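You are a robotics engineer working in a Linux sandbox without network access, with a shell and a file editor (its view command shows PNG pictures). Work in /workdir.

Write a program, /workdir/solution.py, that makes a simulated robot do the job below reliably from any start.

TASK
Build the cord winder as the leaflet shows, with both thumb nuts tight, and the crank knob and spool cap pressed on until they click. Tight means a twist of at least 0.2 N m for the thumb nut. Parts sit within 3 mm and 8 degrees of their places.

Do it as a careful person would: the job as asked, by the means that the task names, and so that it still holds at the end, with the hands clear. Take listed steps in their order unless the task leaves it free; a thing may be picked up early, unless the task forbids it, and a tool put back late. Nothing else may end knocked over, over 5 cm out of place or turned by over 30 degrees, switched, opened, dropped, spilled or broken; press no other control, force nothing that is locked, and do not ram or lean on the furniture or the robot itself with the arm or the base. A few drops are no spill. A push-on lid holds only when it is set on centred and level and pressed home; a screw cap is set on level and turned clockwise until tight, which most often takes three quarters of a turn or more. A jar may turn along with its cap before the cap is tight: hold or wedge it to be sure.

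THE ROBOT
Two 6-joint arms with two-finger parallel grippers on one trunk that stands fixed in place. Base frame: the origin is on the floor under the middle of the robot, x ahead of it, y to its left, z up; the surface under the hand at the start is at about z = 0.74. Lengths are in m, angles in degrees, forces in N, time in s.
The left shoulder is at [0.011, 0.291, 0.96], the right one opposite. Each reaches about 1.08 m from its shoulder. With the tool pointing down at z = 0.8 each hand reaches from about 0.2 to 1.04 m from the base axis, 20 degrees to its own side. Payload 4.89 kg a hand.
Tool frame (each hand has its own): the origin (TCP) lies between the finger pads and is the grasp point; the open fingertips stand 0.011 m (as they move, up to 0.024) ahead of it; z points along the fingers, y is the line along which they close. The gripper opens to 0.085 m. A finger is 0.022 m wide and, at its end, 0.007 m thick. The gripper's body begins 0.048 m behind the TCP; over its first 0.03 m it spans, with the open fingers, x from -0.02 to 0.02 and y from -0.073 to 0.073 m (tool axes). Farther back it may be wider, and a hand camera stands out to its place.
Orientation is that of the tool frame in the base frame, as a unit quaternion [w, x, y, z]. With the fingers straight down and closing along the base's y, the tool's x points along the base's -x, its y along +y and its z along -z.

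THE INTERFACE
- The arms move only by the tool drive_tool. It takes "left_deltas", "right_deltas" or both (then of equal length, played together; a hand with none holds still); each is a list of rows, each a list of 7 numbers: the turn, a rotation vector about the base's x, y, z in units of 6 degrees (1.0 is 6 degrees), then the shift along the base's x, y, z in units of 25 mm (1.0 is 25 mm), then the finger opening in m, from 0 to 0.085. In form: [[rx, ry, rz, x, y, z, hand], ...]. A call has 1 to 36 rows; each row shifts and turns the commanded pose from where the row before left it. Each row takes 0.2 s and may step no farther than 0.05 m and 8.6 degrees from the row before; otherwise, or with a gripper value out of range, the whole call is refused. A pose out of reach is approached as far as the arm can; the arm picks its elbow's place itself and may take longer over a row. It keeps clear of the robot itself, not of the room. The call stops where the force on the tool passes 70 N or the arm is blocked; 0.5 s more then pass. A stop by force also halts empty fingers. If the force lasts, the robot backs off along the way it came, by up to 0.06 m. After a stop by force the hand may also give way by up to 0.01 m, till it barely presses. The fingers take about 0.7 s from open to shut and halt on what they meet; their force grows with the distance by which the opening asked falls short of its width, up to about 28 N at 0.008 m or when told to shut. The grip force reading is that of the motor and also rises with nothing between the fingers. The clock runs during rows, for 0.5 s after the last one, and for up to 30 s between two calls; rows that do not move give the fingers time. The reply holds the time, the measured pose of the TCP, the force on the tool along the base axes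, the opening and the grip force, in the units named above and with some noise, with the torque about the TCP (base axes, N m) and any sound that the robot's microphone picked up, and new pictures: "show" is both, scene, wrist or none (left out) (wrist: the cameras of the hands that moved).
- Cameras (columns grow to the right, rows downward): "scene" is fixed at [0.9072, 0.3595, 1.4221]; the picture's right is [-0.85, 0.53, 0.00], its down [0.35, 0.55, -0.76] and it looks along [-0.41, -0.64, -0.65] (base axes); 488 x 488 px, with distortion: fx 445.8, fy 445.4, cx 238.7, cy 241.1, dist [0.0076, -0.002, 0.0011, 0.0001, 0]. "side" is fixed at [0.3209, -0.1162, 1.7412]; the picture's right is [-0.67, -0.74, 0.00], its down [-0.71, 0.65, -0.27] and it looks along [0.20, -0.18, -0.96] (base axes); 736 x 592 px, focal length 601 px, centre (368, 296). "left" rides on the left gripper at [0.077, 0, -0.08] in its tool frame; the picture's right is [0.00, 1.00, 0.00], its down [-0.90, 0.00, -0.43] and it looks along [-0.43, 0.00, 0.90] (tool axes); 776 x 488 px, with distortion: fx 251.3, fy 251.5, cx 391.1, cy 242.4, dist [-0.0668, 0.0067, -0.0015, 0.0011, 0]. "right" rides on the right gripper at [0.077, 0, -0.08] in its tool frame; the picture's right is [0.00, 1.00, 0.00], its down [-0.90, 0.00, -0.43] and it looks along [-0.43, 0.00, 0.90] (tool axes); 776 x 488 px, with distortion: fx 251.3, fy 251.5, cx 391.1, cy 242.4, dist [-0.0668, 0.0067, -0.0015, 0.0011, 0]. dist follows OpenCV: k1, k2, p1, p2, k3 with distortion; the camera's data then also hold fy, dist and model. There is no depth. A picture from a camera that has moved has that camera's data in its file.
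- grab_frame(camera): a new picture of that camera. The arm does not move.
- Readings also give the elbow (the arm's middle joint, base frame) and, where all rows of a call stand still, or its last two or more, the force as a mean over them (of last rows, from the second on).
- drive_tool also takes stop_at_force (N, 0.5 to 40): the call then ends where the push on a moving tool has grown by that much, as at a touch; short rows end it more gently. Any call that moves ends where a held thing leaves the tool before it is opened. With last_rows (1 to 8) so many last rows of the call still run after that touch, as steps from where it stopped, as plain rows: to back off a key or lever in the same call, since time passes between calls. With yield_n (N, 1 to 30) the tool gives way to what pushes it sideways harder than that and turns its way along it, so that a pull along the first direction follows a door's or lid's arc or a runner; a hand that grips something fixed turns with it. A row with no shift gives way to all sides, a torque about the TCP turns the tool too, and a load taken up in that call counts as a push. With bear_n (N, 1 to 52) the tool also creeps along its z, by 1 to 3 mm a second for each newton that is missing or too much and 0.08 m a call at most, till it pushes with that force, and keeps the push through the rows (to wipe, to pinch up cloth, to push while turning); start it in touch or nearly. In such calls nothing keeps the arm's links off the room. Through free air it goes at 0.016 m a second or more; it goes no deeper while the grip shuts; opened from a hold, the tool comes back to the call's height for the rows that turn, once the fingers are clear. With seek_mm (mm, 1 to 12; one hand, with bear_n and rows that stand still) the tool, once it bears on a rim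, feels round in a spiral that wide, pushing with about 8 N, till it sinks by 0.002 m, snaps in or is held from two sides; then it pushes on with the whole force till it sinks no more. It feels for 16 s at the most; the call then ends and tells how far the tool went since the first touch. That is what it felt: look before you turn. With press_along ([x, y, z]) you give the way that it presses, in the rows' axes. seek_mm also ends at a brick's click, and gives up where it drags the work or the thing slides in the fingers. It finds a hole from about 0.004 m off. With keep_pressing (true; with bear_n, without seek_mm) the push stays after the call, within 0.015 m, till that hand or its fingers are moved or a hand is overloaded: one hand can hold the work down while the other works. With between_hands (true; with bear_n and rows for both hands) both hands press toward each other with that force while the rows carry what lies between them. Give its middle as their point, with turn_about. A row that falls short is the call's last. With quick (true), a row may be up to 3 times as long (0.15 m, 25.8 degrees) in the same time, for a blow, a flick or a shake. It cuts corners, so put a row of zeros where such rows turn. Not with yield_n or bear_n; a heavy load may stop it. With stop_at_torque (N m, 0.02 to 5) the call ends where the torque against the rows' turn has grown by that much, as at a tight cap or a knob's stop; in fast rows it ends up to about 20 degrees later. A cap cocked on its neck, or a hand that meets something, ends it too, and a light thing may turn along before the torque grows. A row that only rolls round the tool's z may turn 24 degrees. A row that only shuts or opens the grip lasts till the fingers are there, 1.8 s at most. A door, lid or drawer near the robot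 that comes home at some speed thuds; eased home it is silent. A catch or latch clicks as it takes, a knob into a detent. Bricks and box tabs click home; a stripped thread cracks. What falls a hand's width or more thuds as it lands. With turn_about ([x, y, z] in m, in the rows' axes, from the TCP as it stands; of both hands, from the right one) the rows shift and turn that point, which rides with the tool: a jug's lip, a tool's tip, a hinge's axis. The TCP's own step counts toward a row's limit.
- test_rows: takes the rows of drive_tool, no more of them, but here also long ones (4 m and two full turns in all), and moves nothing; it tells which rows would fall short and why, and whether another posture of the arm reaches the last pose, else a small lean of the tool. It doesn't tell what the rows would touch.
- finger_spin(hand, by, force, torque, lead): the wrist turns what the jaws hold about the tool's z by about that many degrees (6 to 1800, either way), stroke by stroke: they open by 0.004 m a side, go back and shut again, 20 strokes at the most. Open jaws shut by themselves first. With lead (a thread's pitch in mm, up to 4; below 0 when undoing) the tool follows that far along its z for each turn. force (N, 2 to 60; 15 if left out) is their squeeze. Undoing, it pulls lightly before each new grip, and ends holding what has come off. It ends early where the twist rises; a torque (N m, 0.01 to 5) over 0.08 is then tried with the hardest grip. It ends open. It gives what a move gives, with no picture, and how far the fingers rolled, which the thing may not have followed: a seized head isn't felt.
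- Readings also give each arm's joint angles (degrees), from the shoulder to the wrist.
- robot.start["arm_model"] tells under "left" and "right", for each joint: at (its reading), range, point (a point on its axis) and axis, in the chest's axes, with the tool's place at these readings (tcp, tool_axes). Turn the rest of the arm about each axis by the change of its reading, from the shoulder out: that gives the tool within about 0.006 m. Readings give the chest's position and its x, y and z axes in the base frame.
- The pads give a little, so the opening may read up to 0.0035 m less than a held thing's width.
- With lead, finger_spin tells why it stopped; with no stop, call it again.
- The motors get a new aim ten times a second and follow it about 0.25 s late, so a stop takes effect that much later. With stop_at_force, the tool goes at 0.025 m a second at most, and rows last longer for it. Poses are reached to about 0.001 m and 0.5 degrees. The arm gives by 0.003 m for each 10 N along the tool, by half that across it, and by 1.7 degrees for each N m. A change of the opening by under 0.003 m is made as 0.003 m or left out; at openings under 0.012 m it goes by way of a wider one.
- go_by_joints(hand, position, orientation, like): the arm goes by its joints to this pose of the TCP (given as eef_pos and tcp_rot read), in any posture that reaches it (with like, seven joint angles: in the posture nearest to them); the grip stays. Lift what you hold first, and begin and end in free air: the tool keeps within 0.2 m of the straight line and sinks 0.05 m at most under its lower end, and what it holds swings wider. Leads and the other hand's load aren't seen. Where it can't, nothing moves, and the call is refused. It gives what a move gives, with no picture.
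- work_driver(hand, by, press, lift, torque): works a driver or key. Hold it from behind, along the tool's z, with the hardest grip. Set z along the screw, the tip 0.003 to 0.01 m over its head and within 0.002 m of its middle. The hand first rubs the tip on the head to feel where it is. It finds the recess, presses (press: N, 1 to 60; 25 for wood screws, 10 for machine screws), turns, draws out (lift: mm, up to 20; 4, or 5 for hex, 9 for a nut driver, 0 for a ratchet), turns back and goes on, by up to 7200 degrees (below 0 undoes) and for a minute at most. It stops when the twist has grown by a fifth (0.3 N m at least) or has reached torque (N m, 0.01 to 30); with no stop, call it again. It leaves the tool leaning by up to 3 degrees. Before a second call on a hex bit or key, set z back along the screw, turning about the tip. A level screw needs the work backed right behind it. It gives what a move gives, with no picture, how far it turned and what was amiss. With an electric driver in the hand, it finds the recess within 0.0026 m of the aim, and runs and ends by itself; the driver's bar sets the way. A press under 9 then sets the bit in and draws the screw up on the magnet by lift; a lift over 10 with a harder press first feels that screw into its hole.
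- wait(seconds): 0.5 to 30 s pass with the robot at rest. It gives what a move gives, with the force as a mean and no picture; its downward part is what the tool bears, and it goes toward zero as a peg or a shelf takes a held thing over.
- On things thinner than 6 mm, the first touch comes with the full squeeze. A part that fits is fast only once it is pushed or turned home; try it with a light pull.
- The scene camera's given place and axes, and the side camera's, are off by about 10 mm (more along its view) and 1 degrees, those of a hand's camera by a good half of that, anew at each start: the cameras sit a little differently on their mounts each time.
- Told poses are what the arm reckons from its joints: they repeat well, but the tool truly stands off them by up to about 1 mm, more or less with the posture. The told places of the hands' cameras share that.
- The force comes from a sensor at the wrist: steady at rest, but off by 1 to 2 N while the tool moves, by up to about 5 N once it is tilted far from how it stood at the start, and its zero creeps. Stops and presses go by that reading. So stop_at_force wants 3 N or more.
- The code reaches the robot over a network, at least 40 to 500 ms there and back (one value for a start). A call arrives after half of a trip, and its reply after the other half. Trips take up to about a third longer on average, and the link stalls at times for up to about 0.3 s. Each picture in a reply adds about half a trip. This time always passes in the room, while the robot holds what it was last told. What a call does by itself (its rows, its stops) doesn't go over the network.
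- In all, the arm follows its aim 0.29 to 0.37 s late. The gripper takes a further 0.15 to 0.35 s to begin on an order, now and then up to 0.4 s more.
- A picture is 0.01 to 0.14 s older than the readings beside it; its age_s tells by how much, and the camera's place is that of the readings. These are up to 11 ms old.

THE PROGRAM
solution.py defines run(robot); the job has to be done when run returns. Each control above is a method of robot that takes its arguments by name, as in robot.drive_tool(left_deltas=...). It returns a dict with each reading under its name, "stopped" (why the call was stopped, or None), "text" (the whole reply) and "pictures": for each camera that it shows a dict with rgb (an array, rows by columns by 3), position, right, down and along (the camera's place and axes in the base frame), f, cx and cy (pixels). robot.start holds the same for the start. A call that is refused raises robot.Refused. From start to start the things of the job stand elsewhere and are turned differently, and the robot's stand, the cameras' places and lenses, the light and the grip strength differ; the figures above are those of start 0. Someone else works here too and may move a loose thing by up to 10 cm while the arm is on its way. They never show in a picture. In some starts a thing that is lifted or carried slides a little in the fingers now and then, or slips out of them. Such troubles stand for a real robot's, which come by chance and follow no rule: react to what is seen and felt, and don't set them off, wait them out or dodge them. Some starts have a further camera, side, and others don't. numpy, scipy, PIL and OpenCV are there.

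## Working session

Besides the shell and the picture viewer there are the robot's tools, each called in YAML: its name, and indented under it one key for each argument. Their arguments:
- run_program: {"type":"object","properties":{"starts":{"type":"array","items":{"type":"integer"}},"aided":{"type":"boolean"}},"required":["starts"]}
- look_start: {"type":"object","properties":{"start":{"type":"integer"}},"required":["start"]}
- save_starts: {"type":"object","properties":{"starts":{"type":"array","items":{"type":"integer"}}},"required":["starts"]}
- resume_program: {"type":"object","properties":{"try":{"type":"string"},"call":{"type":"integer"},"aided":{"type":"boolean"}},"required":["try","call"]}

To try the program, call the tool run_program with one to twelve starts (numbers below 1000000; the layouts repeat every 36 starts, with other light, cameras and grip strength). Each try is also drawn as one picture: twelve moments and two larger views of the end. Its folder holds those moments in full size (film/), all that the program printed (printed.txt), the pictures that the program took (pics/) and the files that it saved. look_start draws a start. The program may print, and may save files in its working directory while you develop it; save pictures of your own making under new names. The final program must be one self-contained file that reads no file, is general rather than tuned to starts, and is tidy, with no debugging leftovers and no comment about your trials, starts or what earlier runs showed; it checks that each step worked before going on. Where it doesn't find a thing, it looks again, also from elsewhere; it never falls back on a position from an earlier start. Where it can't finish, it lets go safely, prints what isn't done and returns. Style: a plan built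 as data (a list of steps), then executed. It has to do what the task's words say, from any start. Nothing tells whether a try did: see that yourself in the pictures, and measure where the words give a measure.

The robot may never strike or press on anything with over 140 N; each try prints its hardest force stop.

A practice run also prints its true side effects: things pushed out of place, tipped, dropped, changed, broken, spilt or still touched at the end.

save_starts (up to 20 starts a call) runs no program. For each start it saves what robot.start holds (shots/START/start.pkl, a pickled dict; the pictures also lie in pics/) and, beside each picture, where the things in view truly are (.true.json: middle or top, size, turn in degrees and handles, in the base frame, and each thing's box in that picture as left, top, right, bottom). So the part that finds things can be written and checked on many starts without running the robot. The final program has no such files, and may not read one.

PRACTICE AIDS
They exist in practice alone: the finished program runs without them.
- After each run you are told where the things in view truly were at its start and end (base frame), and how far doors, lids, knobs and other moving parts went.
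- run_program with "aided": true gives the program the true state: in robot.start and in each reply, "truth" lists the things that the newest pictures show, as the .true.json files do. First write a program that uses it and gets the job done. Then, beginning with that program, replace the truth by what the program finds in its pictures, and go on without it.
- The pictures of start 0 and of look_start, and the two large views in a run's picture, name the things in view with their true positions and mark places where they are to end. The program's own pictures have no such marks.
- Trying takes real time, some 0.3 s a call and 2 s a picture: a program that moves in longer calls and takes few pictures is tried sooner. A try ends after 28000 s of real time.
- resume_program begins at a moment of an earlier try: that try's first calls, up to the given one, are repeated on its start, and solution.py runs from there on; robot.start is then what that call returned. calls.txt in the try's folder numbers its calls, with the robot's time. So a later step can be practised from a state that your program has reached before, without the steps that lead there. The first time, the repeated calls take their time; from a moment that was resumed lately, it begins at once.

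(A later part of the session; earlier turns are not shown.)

View /tmp/a.png

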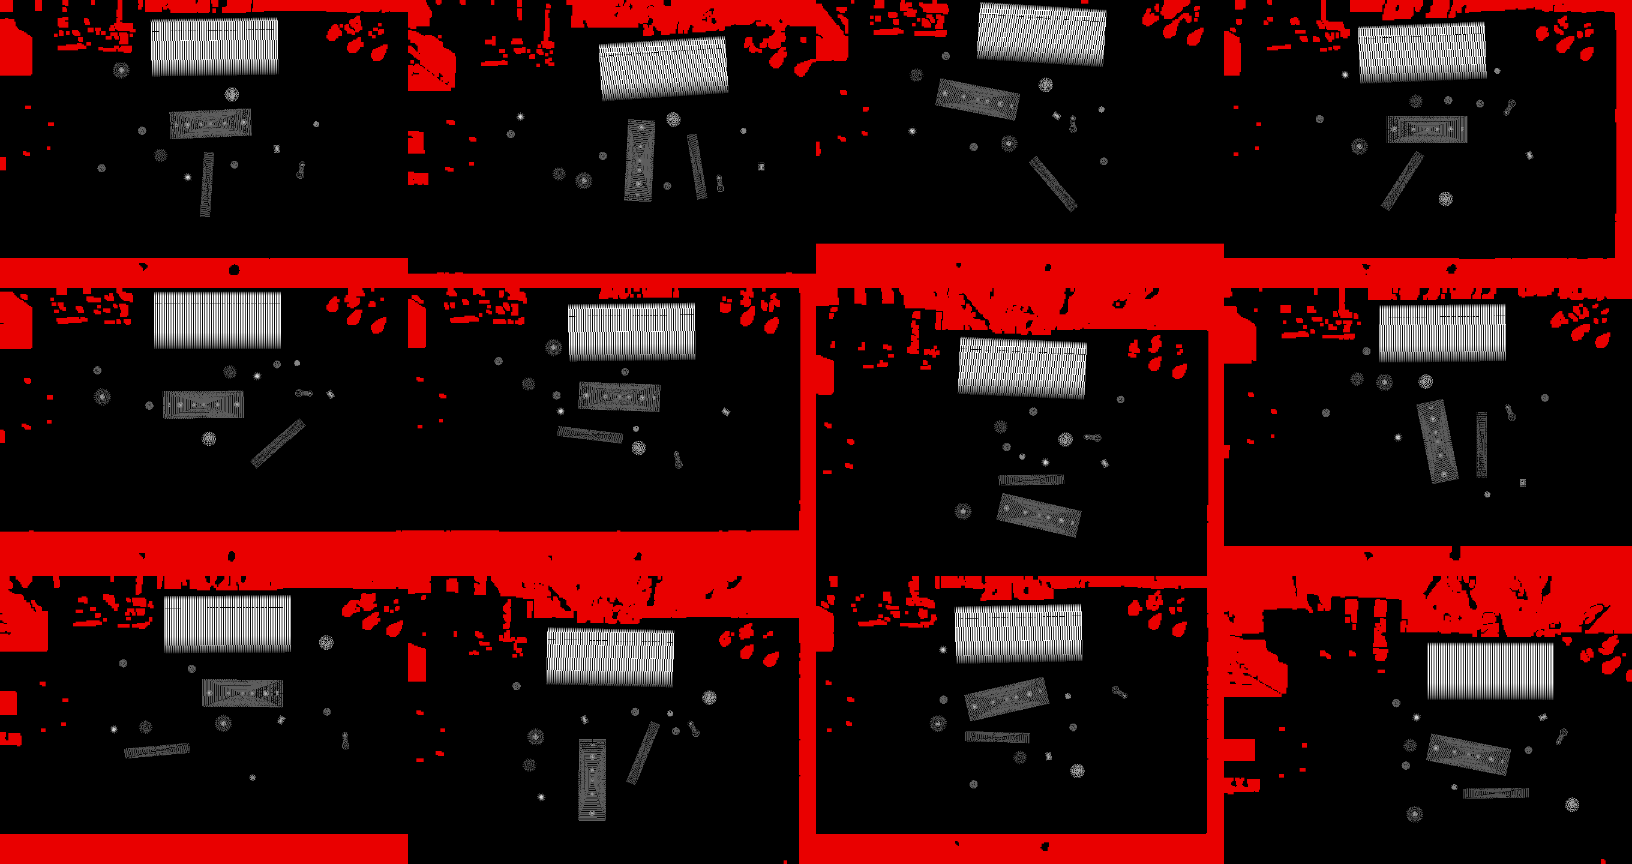

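```bash
cd /workdir; ls; wc -l src/*.py; cat build.sh; cat src/a_geometry.py
```

```text
build.sh
dev
pics
runs
shots
solution.py
src
start0
truth_tab.py
  246 src/a_geometry.py
  228 src/b_vision.py
  112 src/c_finding.py
  143 src/d_hand.py
  104 src/e_planning.py
  210 src/f_bench.py
  270 src/g_build.py
 1313 total
#!/bin/sh
# ./build.sh            -> final solution.py ;  ./build.sh dev [state.pkl] [extra.py] -> with logging
cd /workdir; cat src/*.py > solution.py
if [ "$1" = dev ]; then cat dev/wrap.py >> solution.py
  [ -n "$2" ] && echo "_RESUME='/workdir/$2'" >> solution.py
  [ -n "$3" ] && cat $3 >> solution.py
fi
python -m py_compile solution.py; rm -rf __pycache__
import functools
import re
from typing import NamedTuple

import cv2
import numpy as np
from scipy import ndimage
from scipy.spatial.transform import Rotation

MM = 0.001
UP = np.array([0.0, 0.0, 1.0])


# ---------------------------------------------------------------- poses

def pose(place=(0, 0, 0), yaw=0.0, axes=None):
    """A 4x4 pose from a place and either a turn about z (degrees) or a matrix of axes."""
    out = np.eye(4)
    out[:3, :3] = Rotation.from_euler("z", yaw, degrees=True).as_matrix() if axes is None else axes
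    out[:3, 3] = place
    return out


def inverse(frame):
    return pose(-frame[:3, :3].T @ frame[:3, 3], axes=frame[:3, :3].T)


def apply(frame, points):
    return np.asarray(points, float) @ frame[:3, :3].T + frame[:3, 3]


def nudged(frame, step):
    """The pose shifted by step[:3] and turned about its own origin by the rotation vector step[3:]."""
    return pose(frame[:3, 3] + step[:3], axes=cv2.Rodrigues(np.asarray(step[3:], float))[0] @ frame[:3, :3])


def yaw_of(frame):
    return float(np.degrees(np.arctan2(frame[1, 0], frame[0, 0])))


def lean_of(frame):
    return float(np.degrees(np.arccos(np.clip(frame[2, 2], -1, 1))))


def wrap(angle, period=360.0):
    return (angle + period / 2) % period - period / 2


def heading(degrees):
    return np.array([np.cos(np.radians(degrees)), np.sin(np.radians(degrees)), 0.0])


def unit(vectors):
    return vectors / np.maximum(np.linalg.norm(vectors, axis=-1, keepdims=True), 1e-12)


# ---------------------------------------------------------------- shapes (drawn in mm)

def ring(radius, z, x=0.0, y=0.0, sides=36, phase=0.0):
    angles = np.radians(phase) + np.arange(sides) * 2 * np.pi / sides
    return np.c_[x + radius * np.cos(angles), y + radius * np.sin(angles), np.full(sides, float(z))]


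def lathe(profile, x=0.0, y=0.0, sides=36):
    """A convex turned solid, as its rings, from (radius, height) pairs."""
    return np.array([ring(radius, z, x, y, sides) for radius, z in profile])


def block(profile, x=0.0, y=0.0):
    """A convex solid of rectangular section from (length, width, height) triples."""
    corners = np.array([[1, -1], [1, 1], [-1, 1], [-1, -1]]) / 2
    return np.array([np.c_[corners * [length, width] + [x, y], np.full(4, float(z))]
                     for length, width, z in profile])


def teeth(count, root, tip, thick, height):
    """The pointed teeth of a gear, the first along x."""
    outline = np.array([[root - 0.5, -thick / 2], [tip, -0.25], [tip, 0.25], [root - 0.5, thick / 2]])
    tooth = np.array([np.c_[outline, np.full(4, float(z))] for z in (0, height)])
    return [apply(pose(yaw=360 * k / count), tooth) for k in range(count)]


class Shape:
    """Convex solids and the rims of holes in them, with points sampled along all their edges."""

    def __init__(self, solids, holes=(), spacing=1.5):
        self.solids = [np.asarray(solid) * MM for solid in solids]
        self.holes = [np.asarray(hole) * MM for hole in holes]
        edges, planes = [], []
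        for rings in self.solids:
            after = np.roll(rings, -1, axis=1)
            walls = unit(np.cross(after[:-1] - rings[:-1], rings[1:] - rings[:-1]))
            axis = unit(np.cross(rings[0, 1] - rings[0, 0], rings[0, 2] - rings[0, 1]))
            lid = np.tile(axis, (1, rings.shape[1], 1))
            faces = np.concatenate([-lid, walls, lid])
            edges.append((rings, after, faces[:-1], faces[1:], False))
            edges.append((rings[:-1], rings[1:], walls, np.roll(walls, 1, axis=1), rings.shape[1] > 8))
            normals = np.vstack([walls.reshape(-1, 3), -axis, axis])
            anchors = np.vstack([rings[:-1].reshape(-1, 3), rings[0, 0], rings[-1, 0]])
            planes.append(np.c_[normals, (normals * anchors).sum(1)])
        for rim in self.holes:
            facing = np.tile(unit(np.cross(rim[1] - rim[0], rim[2] - rim[1])), (len(rim), 1))
            edges.append((rim, np.roll(rim, -1, axis=0), facing, -facing, False))
        start, end, first, second = (np.vstack([edge[k].reshape(-1, 3) for edge in edges]) for k in range(4))
        smooth = np.concatenate([np.full(edge[0].size // 3, edge[4]) for edge in edges])
        length = np.linalg.norm(end - start, axis=1)
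        counts = np.maximum(1, np.round(length / (spacing * MM))).astype(int)
        owner = np.repeat(np.arange(len(counts)), counts)
        share = np.concatenate([(np.arange(count) + 0.5) / count for count in counts])
        self.points = start[owner] + share[:, None] * (end - start)[owner]
        self.tangents = unit(end - start)[owner]
        self.stretch = (length / counts)[owner]
        self.first, self.second, self.smooth = first[owner], second[owner], smooth[owner]
        self.on_rim = owner >= len(counts) - sum(len(rim) for rim in self.holes)
        self.planes = np.vstack(planes).astype(np.float32)
        self.groups = np.cumsum([0] + [len(group) for group in planes[:-1]])
        self.corners = np.vstack([solid.reshape(-1, 3) for solid in self.solids])
        self.middle = (self.corners.min(0) + self.corners.max(0)) / 2
        self.radius = np.linalg.norm(self.corners - self.middle, axis=1).max()

    def skin(self):
        """Points about 3 mm apart on all faces."""
        faces = []
        for rings in self.solids:
            lids = np.broadcast_to(rings.mean(1, keepdims=True), rings.shape)
            mesh = np.concatenate([lids[:1], rings, lids[-1:]])
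            mesh = np.concatenate([mesh, mesh[:, :1]], axis=1)
            for band in (mesh[k:k + 2] for k in range(len(mesh) - 1)):
                splits = [np.ceil(np.linalg.norm(np.diff(band, axis=k), axis=2).max() / (3 * MM)) for k in (0, 1)]
                counts = np.multiply(splits, np.subtract(band.shape[:2], 1)) + 1
                faces.append(ndimage.zoom(band, (*counts / band.shape[:2], 1), order=1, mode="nearest").reshape(-1, 3))
        points = np.vstack(faces)
        return points[np.unique(np.round(points / (2 * MM)), axis=0, return_index=True)[1]]

    def hides(self, points, eye, grown=-0.15 * MM):
        """Which points the solids hide from the eye; both are given in the shape's frame."""
        normals, offsets = self.planes[:, :3], self.planes[:, 3] + grown
        room = offsets - points.astype(np.float32) @ normals.T
        slope = (eye - points).astype(np.float32) @ normals.T
        reach = room / np.where(np.abs(slope) < 1e-9, 1e-9, slope)
        enters = np.maximum.reduceat(np.where(slope <= -1e-9, reach, 0), self.groups, axis=1)
        leaves = np.minimum.reduceat(np.where(slope > -1e-9, reach, 1), self.groups, axis=1)
        return (np.maximum(enters, 0) < np.minimum(leaves, 1)).any(1)

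    def seen_from(self, eye, creases=True):
        """The indices of the edge points that show from the eye: outline, rims and, if asked, creases."""
        first = ((eye - self.points) * self.first).sum(1) > 0
        second = ((eye - self.points) * self.second).sum(1) > 0
        shown = np.where(self.on_rim, first, (first ^ second) | (creases & first & ~self.smooth))
        index = np.flatnonzero(shown)
        return index[~self.hides(self.points[index], eye)]

    def distance(self, points):
        """How far each point lies outside the solids, at the least."""
        beyond = points.astype(np.float32) @ self.planes[:, :3].T - self.planes[:, 3]
        return np.maximum.reduceat(beyond, self.groups, axis=1).min(1)


def hexagon(flats, z):
    return ring(flats / np.sqrt(3), z, sides=6)


def slab(outline, half_width):
    """A convex outline in the y-z plane, drawn out along x."""
    return np.array([np.c_[np.full(len(outline), x), outline] for x in (-half_width, half_width)])


def eyelet(radius, z, wire):
    """The arcs of an upright ring in the y-z plane."""
    angles = np.radians(np.arange(0, 361, 45))
    ways = np.c_[np.cos(angles), np.sin(angles)]
    inner, outer = ways * (radius - wire) + [0, z], ways * radius + [0, z]
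    return [slab([inner[k], outer[k], outer[k + 1], inner[k + 1]], wire / 2) for k in range(8)]


GEAR_AXES = {"large gear": -47.0, "idler gear": -0.4, "spindle gear": 32.1}
STUDS = (-111.0, 77.0)
TAB = 115.0
CRANK_ARM = 36.0

SHAPES = {
    "base": Shape(
        [block([(268.8, 89.2, 3), (268.8, 89.2, 13.5)]), block([(6, 12, 13.5), (6, 12, 28.5), (4, 10, 30)], TAB)]
        + [lathe([(8, 13.5), (8, 15.3)], x) for x in GEAR_AXES.values()]
        + [lathe([(3.9, 15.3), (3.9, top - 2), (2.5, top)], x, sides=24)
           for x, top in zip(GEAR_AXES.values(), (34.2, 26.6, 34.2))]
        + [lathe([(8.8, 13.5), (8.8, 27)], x) for x in STUDS]
        + [lathe([(3, 27), (3, 47.6), (1.8, 49.1)], x, sides=24) for x in STUDS], spacing=2),
    "large gear": Shape(
        [lathe([(23.7, 0), (23.7, 10.1)], sides=52), lathe([(8.8, 10.1), (8.8, 22.5)]),
         [hexagon(12, 22.5), hexagon(12, 33.3), hexagon(8.1, 36.5)]] + teeth(26, 23.7, 27.8, 2.2, 10.1), spacing=2),
    "idler gear": Shape(
        [lathe([(17.7, 0), (17.7, 10)], sides=40)] + teeth(20, 17.7, 21.8, 2.0, 10), [ring(4.2, 10, sides=24)], 2),
    "spindle gear": Shape(
        [lathe([(9.6, 0), (9.6, 10)]), lathe([(8, 10), (8, 22.5)]),
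         [hexagon(10, 22.5), hexagon(10, 61.6), hexagon(6, 64.3)],
         lathe([(3, 64.3), (3, 74), (2, 75.5)], sides=24)] + teeth(12, 9.6, 13.8, 1.6, 10), spacing=2),
    "bridge": Shape(
        [block([(215.9, 31.7, 0), (215.9, 31.7, 10)])],
        [ring(radius, 10, x) for radius, x in ((3.5, -94), (9.7, -30), (8.7, 49.1), (3.5, 94))], 2),
    "thumb nut": Shape(
        [lathe([(12.7, 4), (12.7, 14), (12.1, 15.1)]), lathe([(8, 0), (8, 4)])], [ring(3.1, 15.1, sides=24)]),
    "crank": Shape(
        [lathe([(11.9, 0), (11.9, 14.1)]), lathe([(8.9, 0), (8.9, 14.1)], CRANK_ARM),
         block([(22, 13.9, 1.4), (22, 13.9, 11.5)], 20), lathe([(3, 14.1), (3, 28.7), (1.8, 30.2)], CRANK_ARM, sides=24)],
        [hexagon(14.4, 14.1)]),
    "crank knob": Shape([lathe([(9.3, 0), (9.3, 24.1), (6.1, 28.2)])]),
    "spool": Shape(
        [lathe([(22.9, 0), (22.9, 3.1)], sides=48), lathe([(10.9, 3.1), (10.9, 37.1)]),
         lathe([(22.9, 37.1), (22.9, 40.2)], sides=48)], [hexagon(12.3, 40.2)]),
    "spool cap": Shape([lathe([(11.85, 0), (11.85, 11.8), (9.1, 15.1)])]),
    "cord guide": Shape(
        [block([(18, 23.9, 0), (18, 23.9, 22.6)]), lathe([(1.7, 22.6), (1.7, 37)], sides=12)] + eyelet(8, 44.5, 2.6)),
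    "leaflet": Shape([slab([(-96, 0), (95, 0), (58, 265), (55, 265)], 210)], spacing=6),
}


def fingertip(opening):
    """How far the fingertips stand ahead of the tool's origin; they swing on an arc."""
    return 0.0238 - 0.057 + np.sqrt(0.057 ** 2 - (opening / 2 - 0.006) ** 2)


@functools.cache
def gripper(opening_mm):
    """The gripper with its camera, in the tool frame."""
    half, tip = opening_mm / 2, fingertip(opening_mm * MM) / MM
    finger = [([(half, tip - 37.5), (half + 7.5, tip - 37.5), (half + 7.5, tip), (half, tip)], 11),
              ([(half + 7.5, tip - 38), (half + 15, tip - 38), (half + 15, tip - 5), (half + 7.5, tip - 5)], 8),
              ([(1, -88), (max(half + 38, 73), tip - 101), (half + 38, tip - 46), (half + 15, tip - 38),
                (half + 1, tip - 38)], 17)]
    solids = [apply(pose(yaw=turn), slab(outline, width)) for outline, width in finger for turn in (0, 180)]
    solids += [block([(40, 90, -100), (40, 90, -80), (40, 50, -50)]), lathe([(42, -290), (42, -100)], sides=12),
               block([(28, 40, -127), (28, 40, -85)], -44), block([(40, 30, -122), (40, 30, -86)], 87)]
    return Shape(solids, spacing=6)


class Thing:
    """Something on the table, in the hand or on the winder, and its pose."""

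    def __init__(self, kind, frame):
        self.kind, self.frame, self.shape = kind, frame, SHAPES[kind]

    @property
    def middle(self):
        return apply(self.frame, self.shape.middle)
```

```bash
cd /workdir; cat src/b_vision.py src/c_finding.py
```

```text
# ---------------------------------------------------------------- pictures

TABLE = 0.74
CAMERA_IN_TOOL = pose((0.0765, 0, -0.0802), axes=np.array([[0, -0.9026, -0.4305], [1, 0, 0], [0, -0.4305, 0.9026]]))
MOUNT_SPREAD = np.r_[[6 * MM] * 3, [np.radians(0.7)] * 3]
WOOD = (4.85, 0.23, 0.35)
PAINTS = {
    "wood": ((0, 0, 0), (0.35, 0.035, 0.055)),
    "green": ((-0.5, -0.45, -0.11), (0.35, 0.11, 0.07)),
    "white": ((0.2, -0.165, -0.27), (0.35, 0.05, 0.06)),
    "grey": ((-0.35, -0.13, -0.24), (0.27, 0.06, 0.08)),
    "black": ((-1.2, -0.07, -0.16), (0.3, 0.08, 0.15)),
    "yellow": ((-0.3, 0.06, 0.8), (0.45, 0.08, 0.3)),
    "orange": ((-0.7, 0.48, 0.55), (0.35, 0.1, 0.3)),
    "red": ((-0.8, 0.85, -0.02), (0.35, 0.18, 0.15)),
    "blue": ((-0.55, -0.57, -0.85), (0.4, 0.16, 0.14)),
}


def spread(shift_mm=(0, 0, 0), turn_degrees=(0, 0, 0)):
    return np.r_[np.multiply(shift_mm, MM), np.radians(turn_degrees)]


ON_TABLE = spread((10, 10, 0), (0, 0, 15))


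class Mount:
    """How a hand's camera sits off its told place, as a step in the camera's own frame."""

    def __init__(self):
        self.step = np.zeros(6)
        self.doubt = 8 * MM


class View:
    """A picture of a hand's camera, with the geometry to look things up in it."""

    def __init__(self, picture, mount, opening):
        self.image = cv2.GaussianBlur(picture["rgb"].astype(np.float32), (0, 0), 0.6)
        self.matrix = np.array([[picture["f"], 0, picture["cx"]],
                                [0, picture.get("fy", picture["f"]), picture["cy"]], [0, 0, 1]])
        self.distortion = np.array(picture.get("dist", np.zeros(5)), float)
        left, _, right = np.linalg.svd(np.c_[picture["right"], picture["down"], picture["along"]])
        self.told = pose(picture["position"], axes=left @ right)
        self.tool = self.told @ inverse(CAMERA_IN_TOOL)
        self.mount, self.gripper = mount, gripper(round(opening / MM))

    @property
    def camera(self):
        return self.told @ nudged(np.eye(4), self.mount.step)

    def project(self, points):
        """Pixels of points; what lies far outside the lens's field lands outside the picture."""
        local = apply(inverse(self.camera), points)
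        x, y = (local[..., k] / np.maximum(local[..., 2], 1e-3) for k in (0, 1))
        k1, k2, p1, p2, k3 = self.distortion
        square = np.minimum(x * x + y * y, 5.0)
        radial = 1 + square * (k1 + square * (k2 + square * k3))
        x, y = np.clip(x, -3, 3), np.clip(y, -3, 3)
        bent = np.stack([x * radial + 2 * p1 * x * y + p2 * (square + 2 * x * x),
                         y * radial + 2 * p2 * x * y + p1 * (square + 2 * y * y)], axis=-1)
        return bent * np.diag(self.matrix)[:2] + self.matrix[:2, 2]

    def on_plane(self, pixels, height):
        """Where the rays through these pixels meet a level plane."""
        flat = cv2.undistortPointsIter(np.asarray(pixels, float).reshape(-1, 1, 2), self.matrix, self.distortion,
                                       None, None, (cv2.TERM_CRITERIA_COUNT, 20, 0))[:, 0]
        camera = self.camera
        rays = np.c_[flat, np.ones(len(flat))] @ camera[:3, :3].T
        return camera[:3, 3] + rays * ((height - camera[2, 3]) / np.minimum(rays[:, 2:], -0.05))

    def shows(self, points, blockers=(), border=6):
        """Which points lie in the picture and behind neither the fingers nor the blockers."""
        pixels = self.project(points)
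        shown = ((pixels > border) & (pixels < np.array(self.image.shape[1::-1]) - border)).all(1)
        eye = self.camera[:3, 3]
        covers = [(self.gripper, self.tool, self.mount.doubt)] + [(thing.shape, thing.frame, MM) for thing in blockers]
        for shape, frame, margin in covers:
            back = inverse(frame)
            local, local_eye = apply(back, points), apply(back, eye)
            aside = np.linalg.norm(np.cross(unit(local - local_eye), shape.middle - local_eye), axis=1)
            index = np.flatnonzero(shown & (aside < shape.radius + margin))
            if len(index):
                near_eye = local[index] + 0.8 * (local_eye - local[index])
                shown[index] = ~shape.hides(local[index], near_eye if shape is self.gripper else local_eye, margin)
        return shown

    def tone(self):
        """Each pixel's brightness, red over green and green over blue, as logarithms and relative to the table."""
        tone = cv2.transform(np.log(self.image + 4), np.array([[1 / 3, 1 / 3, 1 / 3], [1, -1, 0], [0, 1, -1]]))
        some, table = tone[::6, ::6].reshape(-1, 3), np.array(WOOD)
        for window in (0.15, 0.1, 0.06):
            alike = (np.linalg.norm(some[:, 1:] - table[1:], axis=1) < window) & (some[:, 0] > table[0] - 0.6)
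            table = np.median(some[alike], axis=0) if alike.sum() > 50 else table
        return tone - table.astype(np.float32)

    def painted(self, paint):
        """How likely each pixel shows this paint, and not the table or some other one."""
        own, table = (cv2.transform(cv2.transform(self.tone, np.c_[np.eye(3), np.negative(middle)]) ** 2,
                                    np.power([scatter], -2.0)) for middle, scatter in (PAINTS[paint], PAINTS["wood"]))
        rival = 10 if paint == "wood" else np.minimum(table + 3, 10)
        return 1 / (1 + np.exp(np.minimum((own - rival) / 2, 30)))

    def clear(self, blockers=()):
        """A mask of the pixels in which neither the fingers nor the blockers hide the table."""
        height, width = self.image.shape[:2]
        pixels = np.stack(np.meshgrid(np.arange(3.5, width, 8), np.arange(3.5, height, 8)), axis=-1)
        shown = self.shows(self.on_plane(pixels, TABLE), blockers).reshape(pixels.shape[:2])
        return cv2.resize(shown.astype(np.float32), (width, height))

    def sample(self, pixels, layer=None, method=cv2.INTER_LINEAR):
        pixels = np.asarray(pixels, np.float32)
        return cv2.remap(self.image if layer is None else layer, pixels[..., 0], pixels[..., 1], method,
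                         borderMode=cv2.BORDER_REPLICATE)


class Edges:
    """A thing's edges as one view should show them, matched with the nearest edges in the picture."""

    def __init__(self, view, thing, blockers=(), creases=True):
        shape, frame = thing.shape, thing.frame
        index = shape.seen_from(apply(inverse(frame), view.camera[:3, 3]), creases)
        points = apply(frame, shape.points[index])
        shown = view.shows(points, [other for other in blockers if other is not thing])
        self.view, self.points, index = view, points[shown], index[shown]
        self.share = shown.sum() / max(len(shown), 1)
        self.pixels = view.project(self.points)
        along = (view.project(self.points + 1e-4 * shape.tangents[index] @ frame[:3, :3].T) - self.pixels) / 1e-4
        self.length = np.linalg.norm(along, axis=1) * shape.stretch[index]
        self.along = unit(along)
        self.across = self.along[:, ::-1] * [1, -1]

    def match(self, reach):
        """Finds each point's gap (pixels) to an edge within reach, and how clear that edge is (0 to 1)."""
        steps = np.arange(-reach - 1, reach + 1.01, 0.25)
        lines = self.pixels[:, None] + steps[:, None] * self.across[:, None]
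        profile = np.mean([self.view.sample(lines + shift * self.along[:, None], method=cv2.INTER_CUBIC)
                           for shift in (-0.8, 0, 0.8)], axis=0)
        slope = np.linalg.norm(profile[:, 4:] - profile[:, :-4], axis=2)
        before, here, after = slope[:, :-2], slope[:, 1:-1], slope[:, 2:]
        merit = (here >= np.maximum(before, after)) * here * np.exp(-0.5 * (steps[3:-3] / reach) ** 2)
        best = np.arange(len(merit)), merit.argmax(1)
        before, here, after = before[best], here[best], after[best]
        vertex = np.clip(0.5 * (before - after) / np.minimum(before - 2 * here + after, -1e-6), -1, 1)
        self.gap = steps[3:-3][best[1]] + 0.25 * vertex
        self.clarity = (merit[best] > 0) * here ** 2 / (here ** 2 + 12.0 ** 2)
        return self

    def slopes(self, frame):
        """How the points move across their edges (pixels) with a small step of the thing in this frame."""
        pull = np.stack([((self.view.project(self.points + 1e-4 * axis) - self.pixels) * self.across).sum(1) / 1e-4
                         for axis in np.eye(3)], axis=1)
        return np.c_[pull @ frame[:3, :3], np.cross(self.points - frame[:3, 3], pull) @ frame[:3, :3]]


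def matched(views, thing, reach, blockers=(), creases=True):
    found = [Edges(view, thing, blockers, creases) for view in views]
    return [edges.match(reach) for edges in found if len(edges.points) >= 8]


def robust_step(slopes, matches, reach, offset, spreads):
    """The step that closes most gaps, drawn towards the starting guess, from which it stands off by offset."""
    gaps = np.concatenate([edges.gap for edges in matches])
    trust = np.concatenate([edges.clarity * np.minimum(edges.length, 3) for edges in matches])
    scaled = slopes * spreads
    drawn = offset / np.where(spreads > 0, spreads, np.inf)
    step = np.zeros(len(spreads))
    for scale in np.geomspace(1.5, 0.4, 6) * reach:
        weights = trust / (1 + ((gaps - scaled @ step) / scale) ** 2) ** 2
        step = np.linalg.solve(scaled.T @ (scaled * weights[:, None]) + np.eye(len(step)),
                               scaled.T @ (weights * gaps) - drawn)
    return step * spreads


def fit(thing, views, spreads=ON_TABLE, reaches=(4, 2.5, 1.5, 1.5), blockers=(), about=None):
    """Moves a thing onto its edges in the pictures. The spreads hold in the frame `about`."""
    start, total = thing.frame, np.zeros(6)
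    about = pose(start[:3, 3]) if about is None else about
    for reach in reaches:
        matches = matched(views, thing, reach, blockers, creases=reach < 3)
        if not matches:
            return
        moved = about @ pose(total[:3])
        total += robust_step(np.vstack([edges.slopes(moved) for edges in matches]), matches, reach, total, spreads)
        thing.frame = about @ nudged(np.eye(4), total) @ inverse(about) @ start


def agreement(thing, views, blockers=(), creases=False):
    """The share of a thing's outline and rims, and of its creases if asked, that the pictures bear out."""
    matches = matched(views, thing, 2, blockers, creases)
    total = sum(edges.length.sum() for edges in matches)
    borne = sum((edges.length * edges.clarity / (1 + (edges.gap / 0.9) ** 4)).sum() for edges in matches)
    return borne / max(total, 30)


def turn_to_fit(thing, views, turns, blockers=()):
    """Gives a thing that one of the turns about its own axis which the pictures bear out best."""
    trials = [Thing(thing.kind, thing.frame @ pose(yaw=turn)) for turn in turns]
    others = [other for other in blockers if other is not thing]
    thing.frame = max(trials, key=lambda trial: agreement(trial, views, others, creases=True)).frame


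def calibrate(things, views, reaches):
    """Fits the cameras' mounts together with the places of things that stand on the table."""
    mounts = list({id(view.mount): view.mount for view in views}.values())
    spreads = np.concatenate([MOUNT_SPREAD] * len(mounts) + [ON_TABLE] * len(things))
    for reach in reaches:
        rows, matches = [], []
        for number, thing in enumerate(things, len(mounts)):
            for edges in matched(views, thing, reach, things, creases=reach < 3):
                row = np.zeros((len(edges.points), len(spreads) // 6, 6))
                row[:, number] = edges.slopes(pose(thing.frame[:3, 3]))
                row[:, mounts.index(edges.view.mount)] = -edges.slopes(edges.view.camera)
                rows.append(row.reshape(len(row), -1))
                matches.append(edges)
        if not matches:
            return
        offset = np.concatenate([mount.step for mount in mounts] + [np.zeros(6 * len(things))])
        steps = robust_step(np.vstack(rows), matches, reach, offset, spreads).reshape(-1, 6)
        for mount, step in zip(mounts, steps):
            mount.step = mount.step + step
        for thing, step in zip(things, steps[len(mounts):]):
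            thing.frame = nudged(thing.frame, step)
    for mount in mounts:
        mount.doubt = 1.5 * MM


# ---------------------------------------------------------------- finding things

CELL = 4 * MM
PAINT_OF = {"base": "green", "leaflet": "white", "bridge": "white", "large gear": "white", "idler gear": "yellow",
            "thumb nut": "yellow", "spindle gear": "orange", "crank": "black", "spool cap": "black",
            "crank knob": "red", "spool": "blue", "cord guide": "grey"}
COARSE_TURNS = {"base": range(0, 180, 5), "leaflet": range(-130, -49, 5), "bridge": range(0, 180, 4),
                "crank": range(0, 360, 15), "cord guide": range(0, 180, 30)}


class Patch:
    """A grid of cells over a part of the table."""

    def __init__(self, middle, reach):
        self.counts = 4 * np.ceil(np.broadcast_to(reach, 2) / (2 * CELL)).astype(int)
        self.corner = np.asarray(middle[:2]) - self.counts * CELL / 2

    def place(self, cells):
        return self.corner + (np.asarray(cells) + 0.5) * CELL

    def cells(self, points, split=1):
        """The indices of the cells under these points, in a grid that is split times finer."""
        return tuple(np.clip((points[:, :2] - self.corner) * (split / CELL), 0, self.counts * split - 1).astype(int).T)

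    def paint_maps(self, views, paint, heights, blockers=()):
        """For each view and height: how well it sees each cell, and how likely the paint lies in that line of sight."""
        knots = self.place(np.moveaxis(np.indices(self.counts // 4), 0, -1) * 4 + 1.5)
        for view in views:
            layer, weights, paints = np.dstack([view.clear(blockers), view.painted(paint)]), [], []
            for height in heights:
                points = np.dstack([knots, np.full(knots.shape[:2], TABLE + height)])
                nearness = 0.1 / ((points - view.camera[:3, 3]) ** 2).sum(2)
                maps = cv2.resize(np.dstack([view.project(points), nearness]), tuple(self.counts[::-1]))
                sampled = view.sample(maps[..., :2], layer)
                weights.append(sampled[..., 0] * maps[..., 2])
                paints.append(sampled[..., 1])
            yield np.float32(weights), np.float32(paints)


WORK_AREA = Patch((0.74, -0.22), (0.48, 0.68))


@functools.cache
def stencil(kind):
    """Level cuts through a thing: their heights, and weights that count its inside for it and its surround against."""
    shape = SHAPES[kind]
    half = int((np.linalg.norm(shape.corners[:, :2], axis=1).max() + 12 * MM) / CELL)
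    cells = (np.moveaxis(np.indices((2 * half + 1,) * 2), 0, -1).reshape(-1, 2) - half) * CELL
    levels = np.arange(1 * MM, 7 * MM if kind == "leaflet" else shape.corners[:, 2].max(), 2 * MM)
    distance = np.array([shape.distance(np.c_[cells, np.full(len(cells), level)]) for level in levels])
    heights, distance = levels[2::4], np.minimum.accumulate(distance[::-1])[::-1][2::4]
    inside, around = distance < 0, (distance > 3 * MM) & (distance < 10 * MM)
    if kind == "leaflet":
        inside, around = inside & (cells[:, 1] < -60 * MM), around & (cells[:, 1] < -60 * MM)
    kept = inside.sum(1) > 0.1 * inside.sum(1).max()
    weights = inside[kept] / inside[kept].sum() - 0.7 * around[kept] / around[kept].sum()
    return heights[kept], np.float32(weights).reshape(-1, 2 * half + 1, 2 * half + 1)


def candidates(kind, views, patch, blockers=(), most=3):
    """The poses at which the pictures best show the paint of such a thing in its shape, with their scores."""
    heights, cuts = stencil(kind)
    seen, painted = 0.05, 0
    for weights, paints in patch.paint_maps(views, PAINT_OF[kind], heights, blockers):
        seen, painted = seen + weights, painted + weights * paints
    turns, half = COARSE_TURNS.get(kind, [0]), cuts.shape[1] // 2
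    scores = np.array([sum(cv2.filter2D(layer, -1, cv2.warpAffine(cut, turning, cut.shape), borderType=0)
                           for layer, cut in zip(painted / seen, cuts))
                       for turning in (cv2.getRotationMatrix2D((half, half), turn, 1) for turn in turns)])
    best, found = scores.max(0), []
    while len(found) < most and best.max() > 0.15:
        row, column = np.unravel_index(best.argmax(), best.shape)
        frame = pose((*patch.place((row, column)), TABLE), turns[scores[:, row, column].argmax()])
        found.append((Thing(kind, frame), float(best[row, column])))
        cv2.circle(best, (int(column), int(row)), max(half - 1, 6), 0, -1)
    return found


def nearest(views, thing, count=4):
    showing = [view for view in views if view.shows(apply(thing.frame, thing.shape.points[::25])).mean() > 0.4]
    return sorted(showing, key=lambda view: np.linalg.norm(view.camera[:3, 3] - thing.middle))[:count]


def overlaps(thing, other):
    return other.shape.distance(apply(inverse(other.frame) @ thing.frame, [(0, 0, 5 * MM)]))[0] < 3 * MM


def find(kind, views, patch, known):
    """The likeliest thing of this kind in the patch that is none of the known things, or None."""
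    best, best_merit = None, 0.12
    for thing, score in candidates(kind, views, patch, [other for other in known if other.kind == "leaflet"], 5):
        if score < best_merit or any(overlaps(thing, other) for other in known):
            continue
        near = nearest(views, thing)
        fit(thing, near, reaches=(6, 4, 2.5, 1.5), blockers=known)
        merit = score * agreement(thing, near, known)
        if merit > best_merit:
            best, best_merit = thing, merit
    if best and kind in ("base", "bridge"):
        turn_to_fit(best, nearest(views, best), (0, 180), known)
    return best


def clutter_map(views, known):
    """The cells of the work area in which no view shows bare table and no known thing stands."""
    bare = np.max([(weights[0] > 0.1) * paints[0] for weights, paints in WORK_AREA.paint_maps(views, "wood", [0])], 0)
    taken = np.zeros(bare.shape, bool)
    for thing in known:
        taken[WORK_AREA.cells(apply(thing.frame, thing.shape.skin))] = True
    return ndimage.binary_opening((bare < 0.6) & ~ndimage.binary_dilation(taken, iterations=4), np.ones((3, 3)))
```

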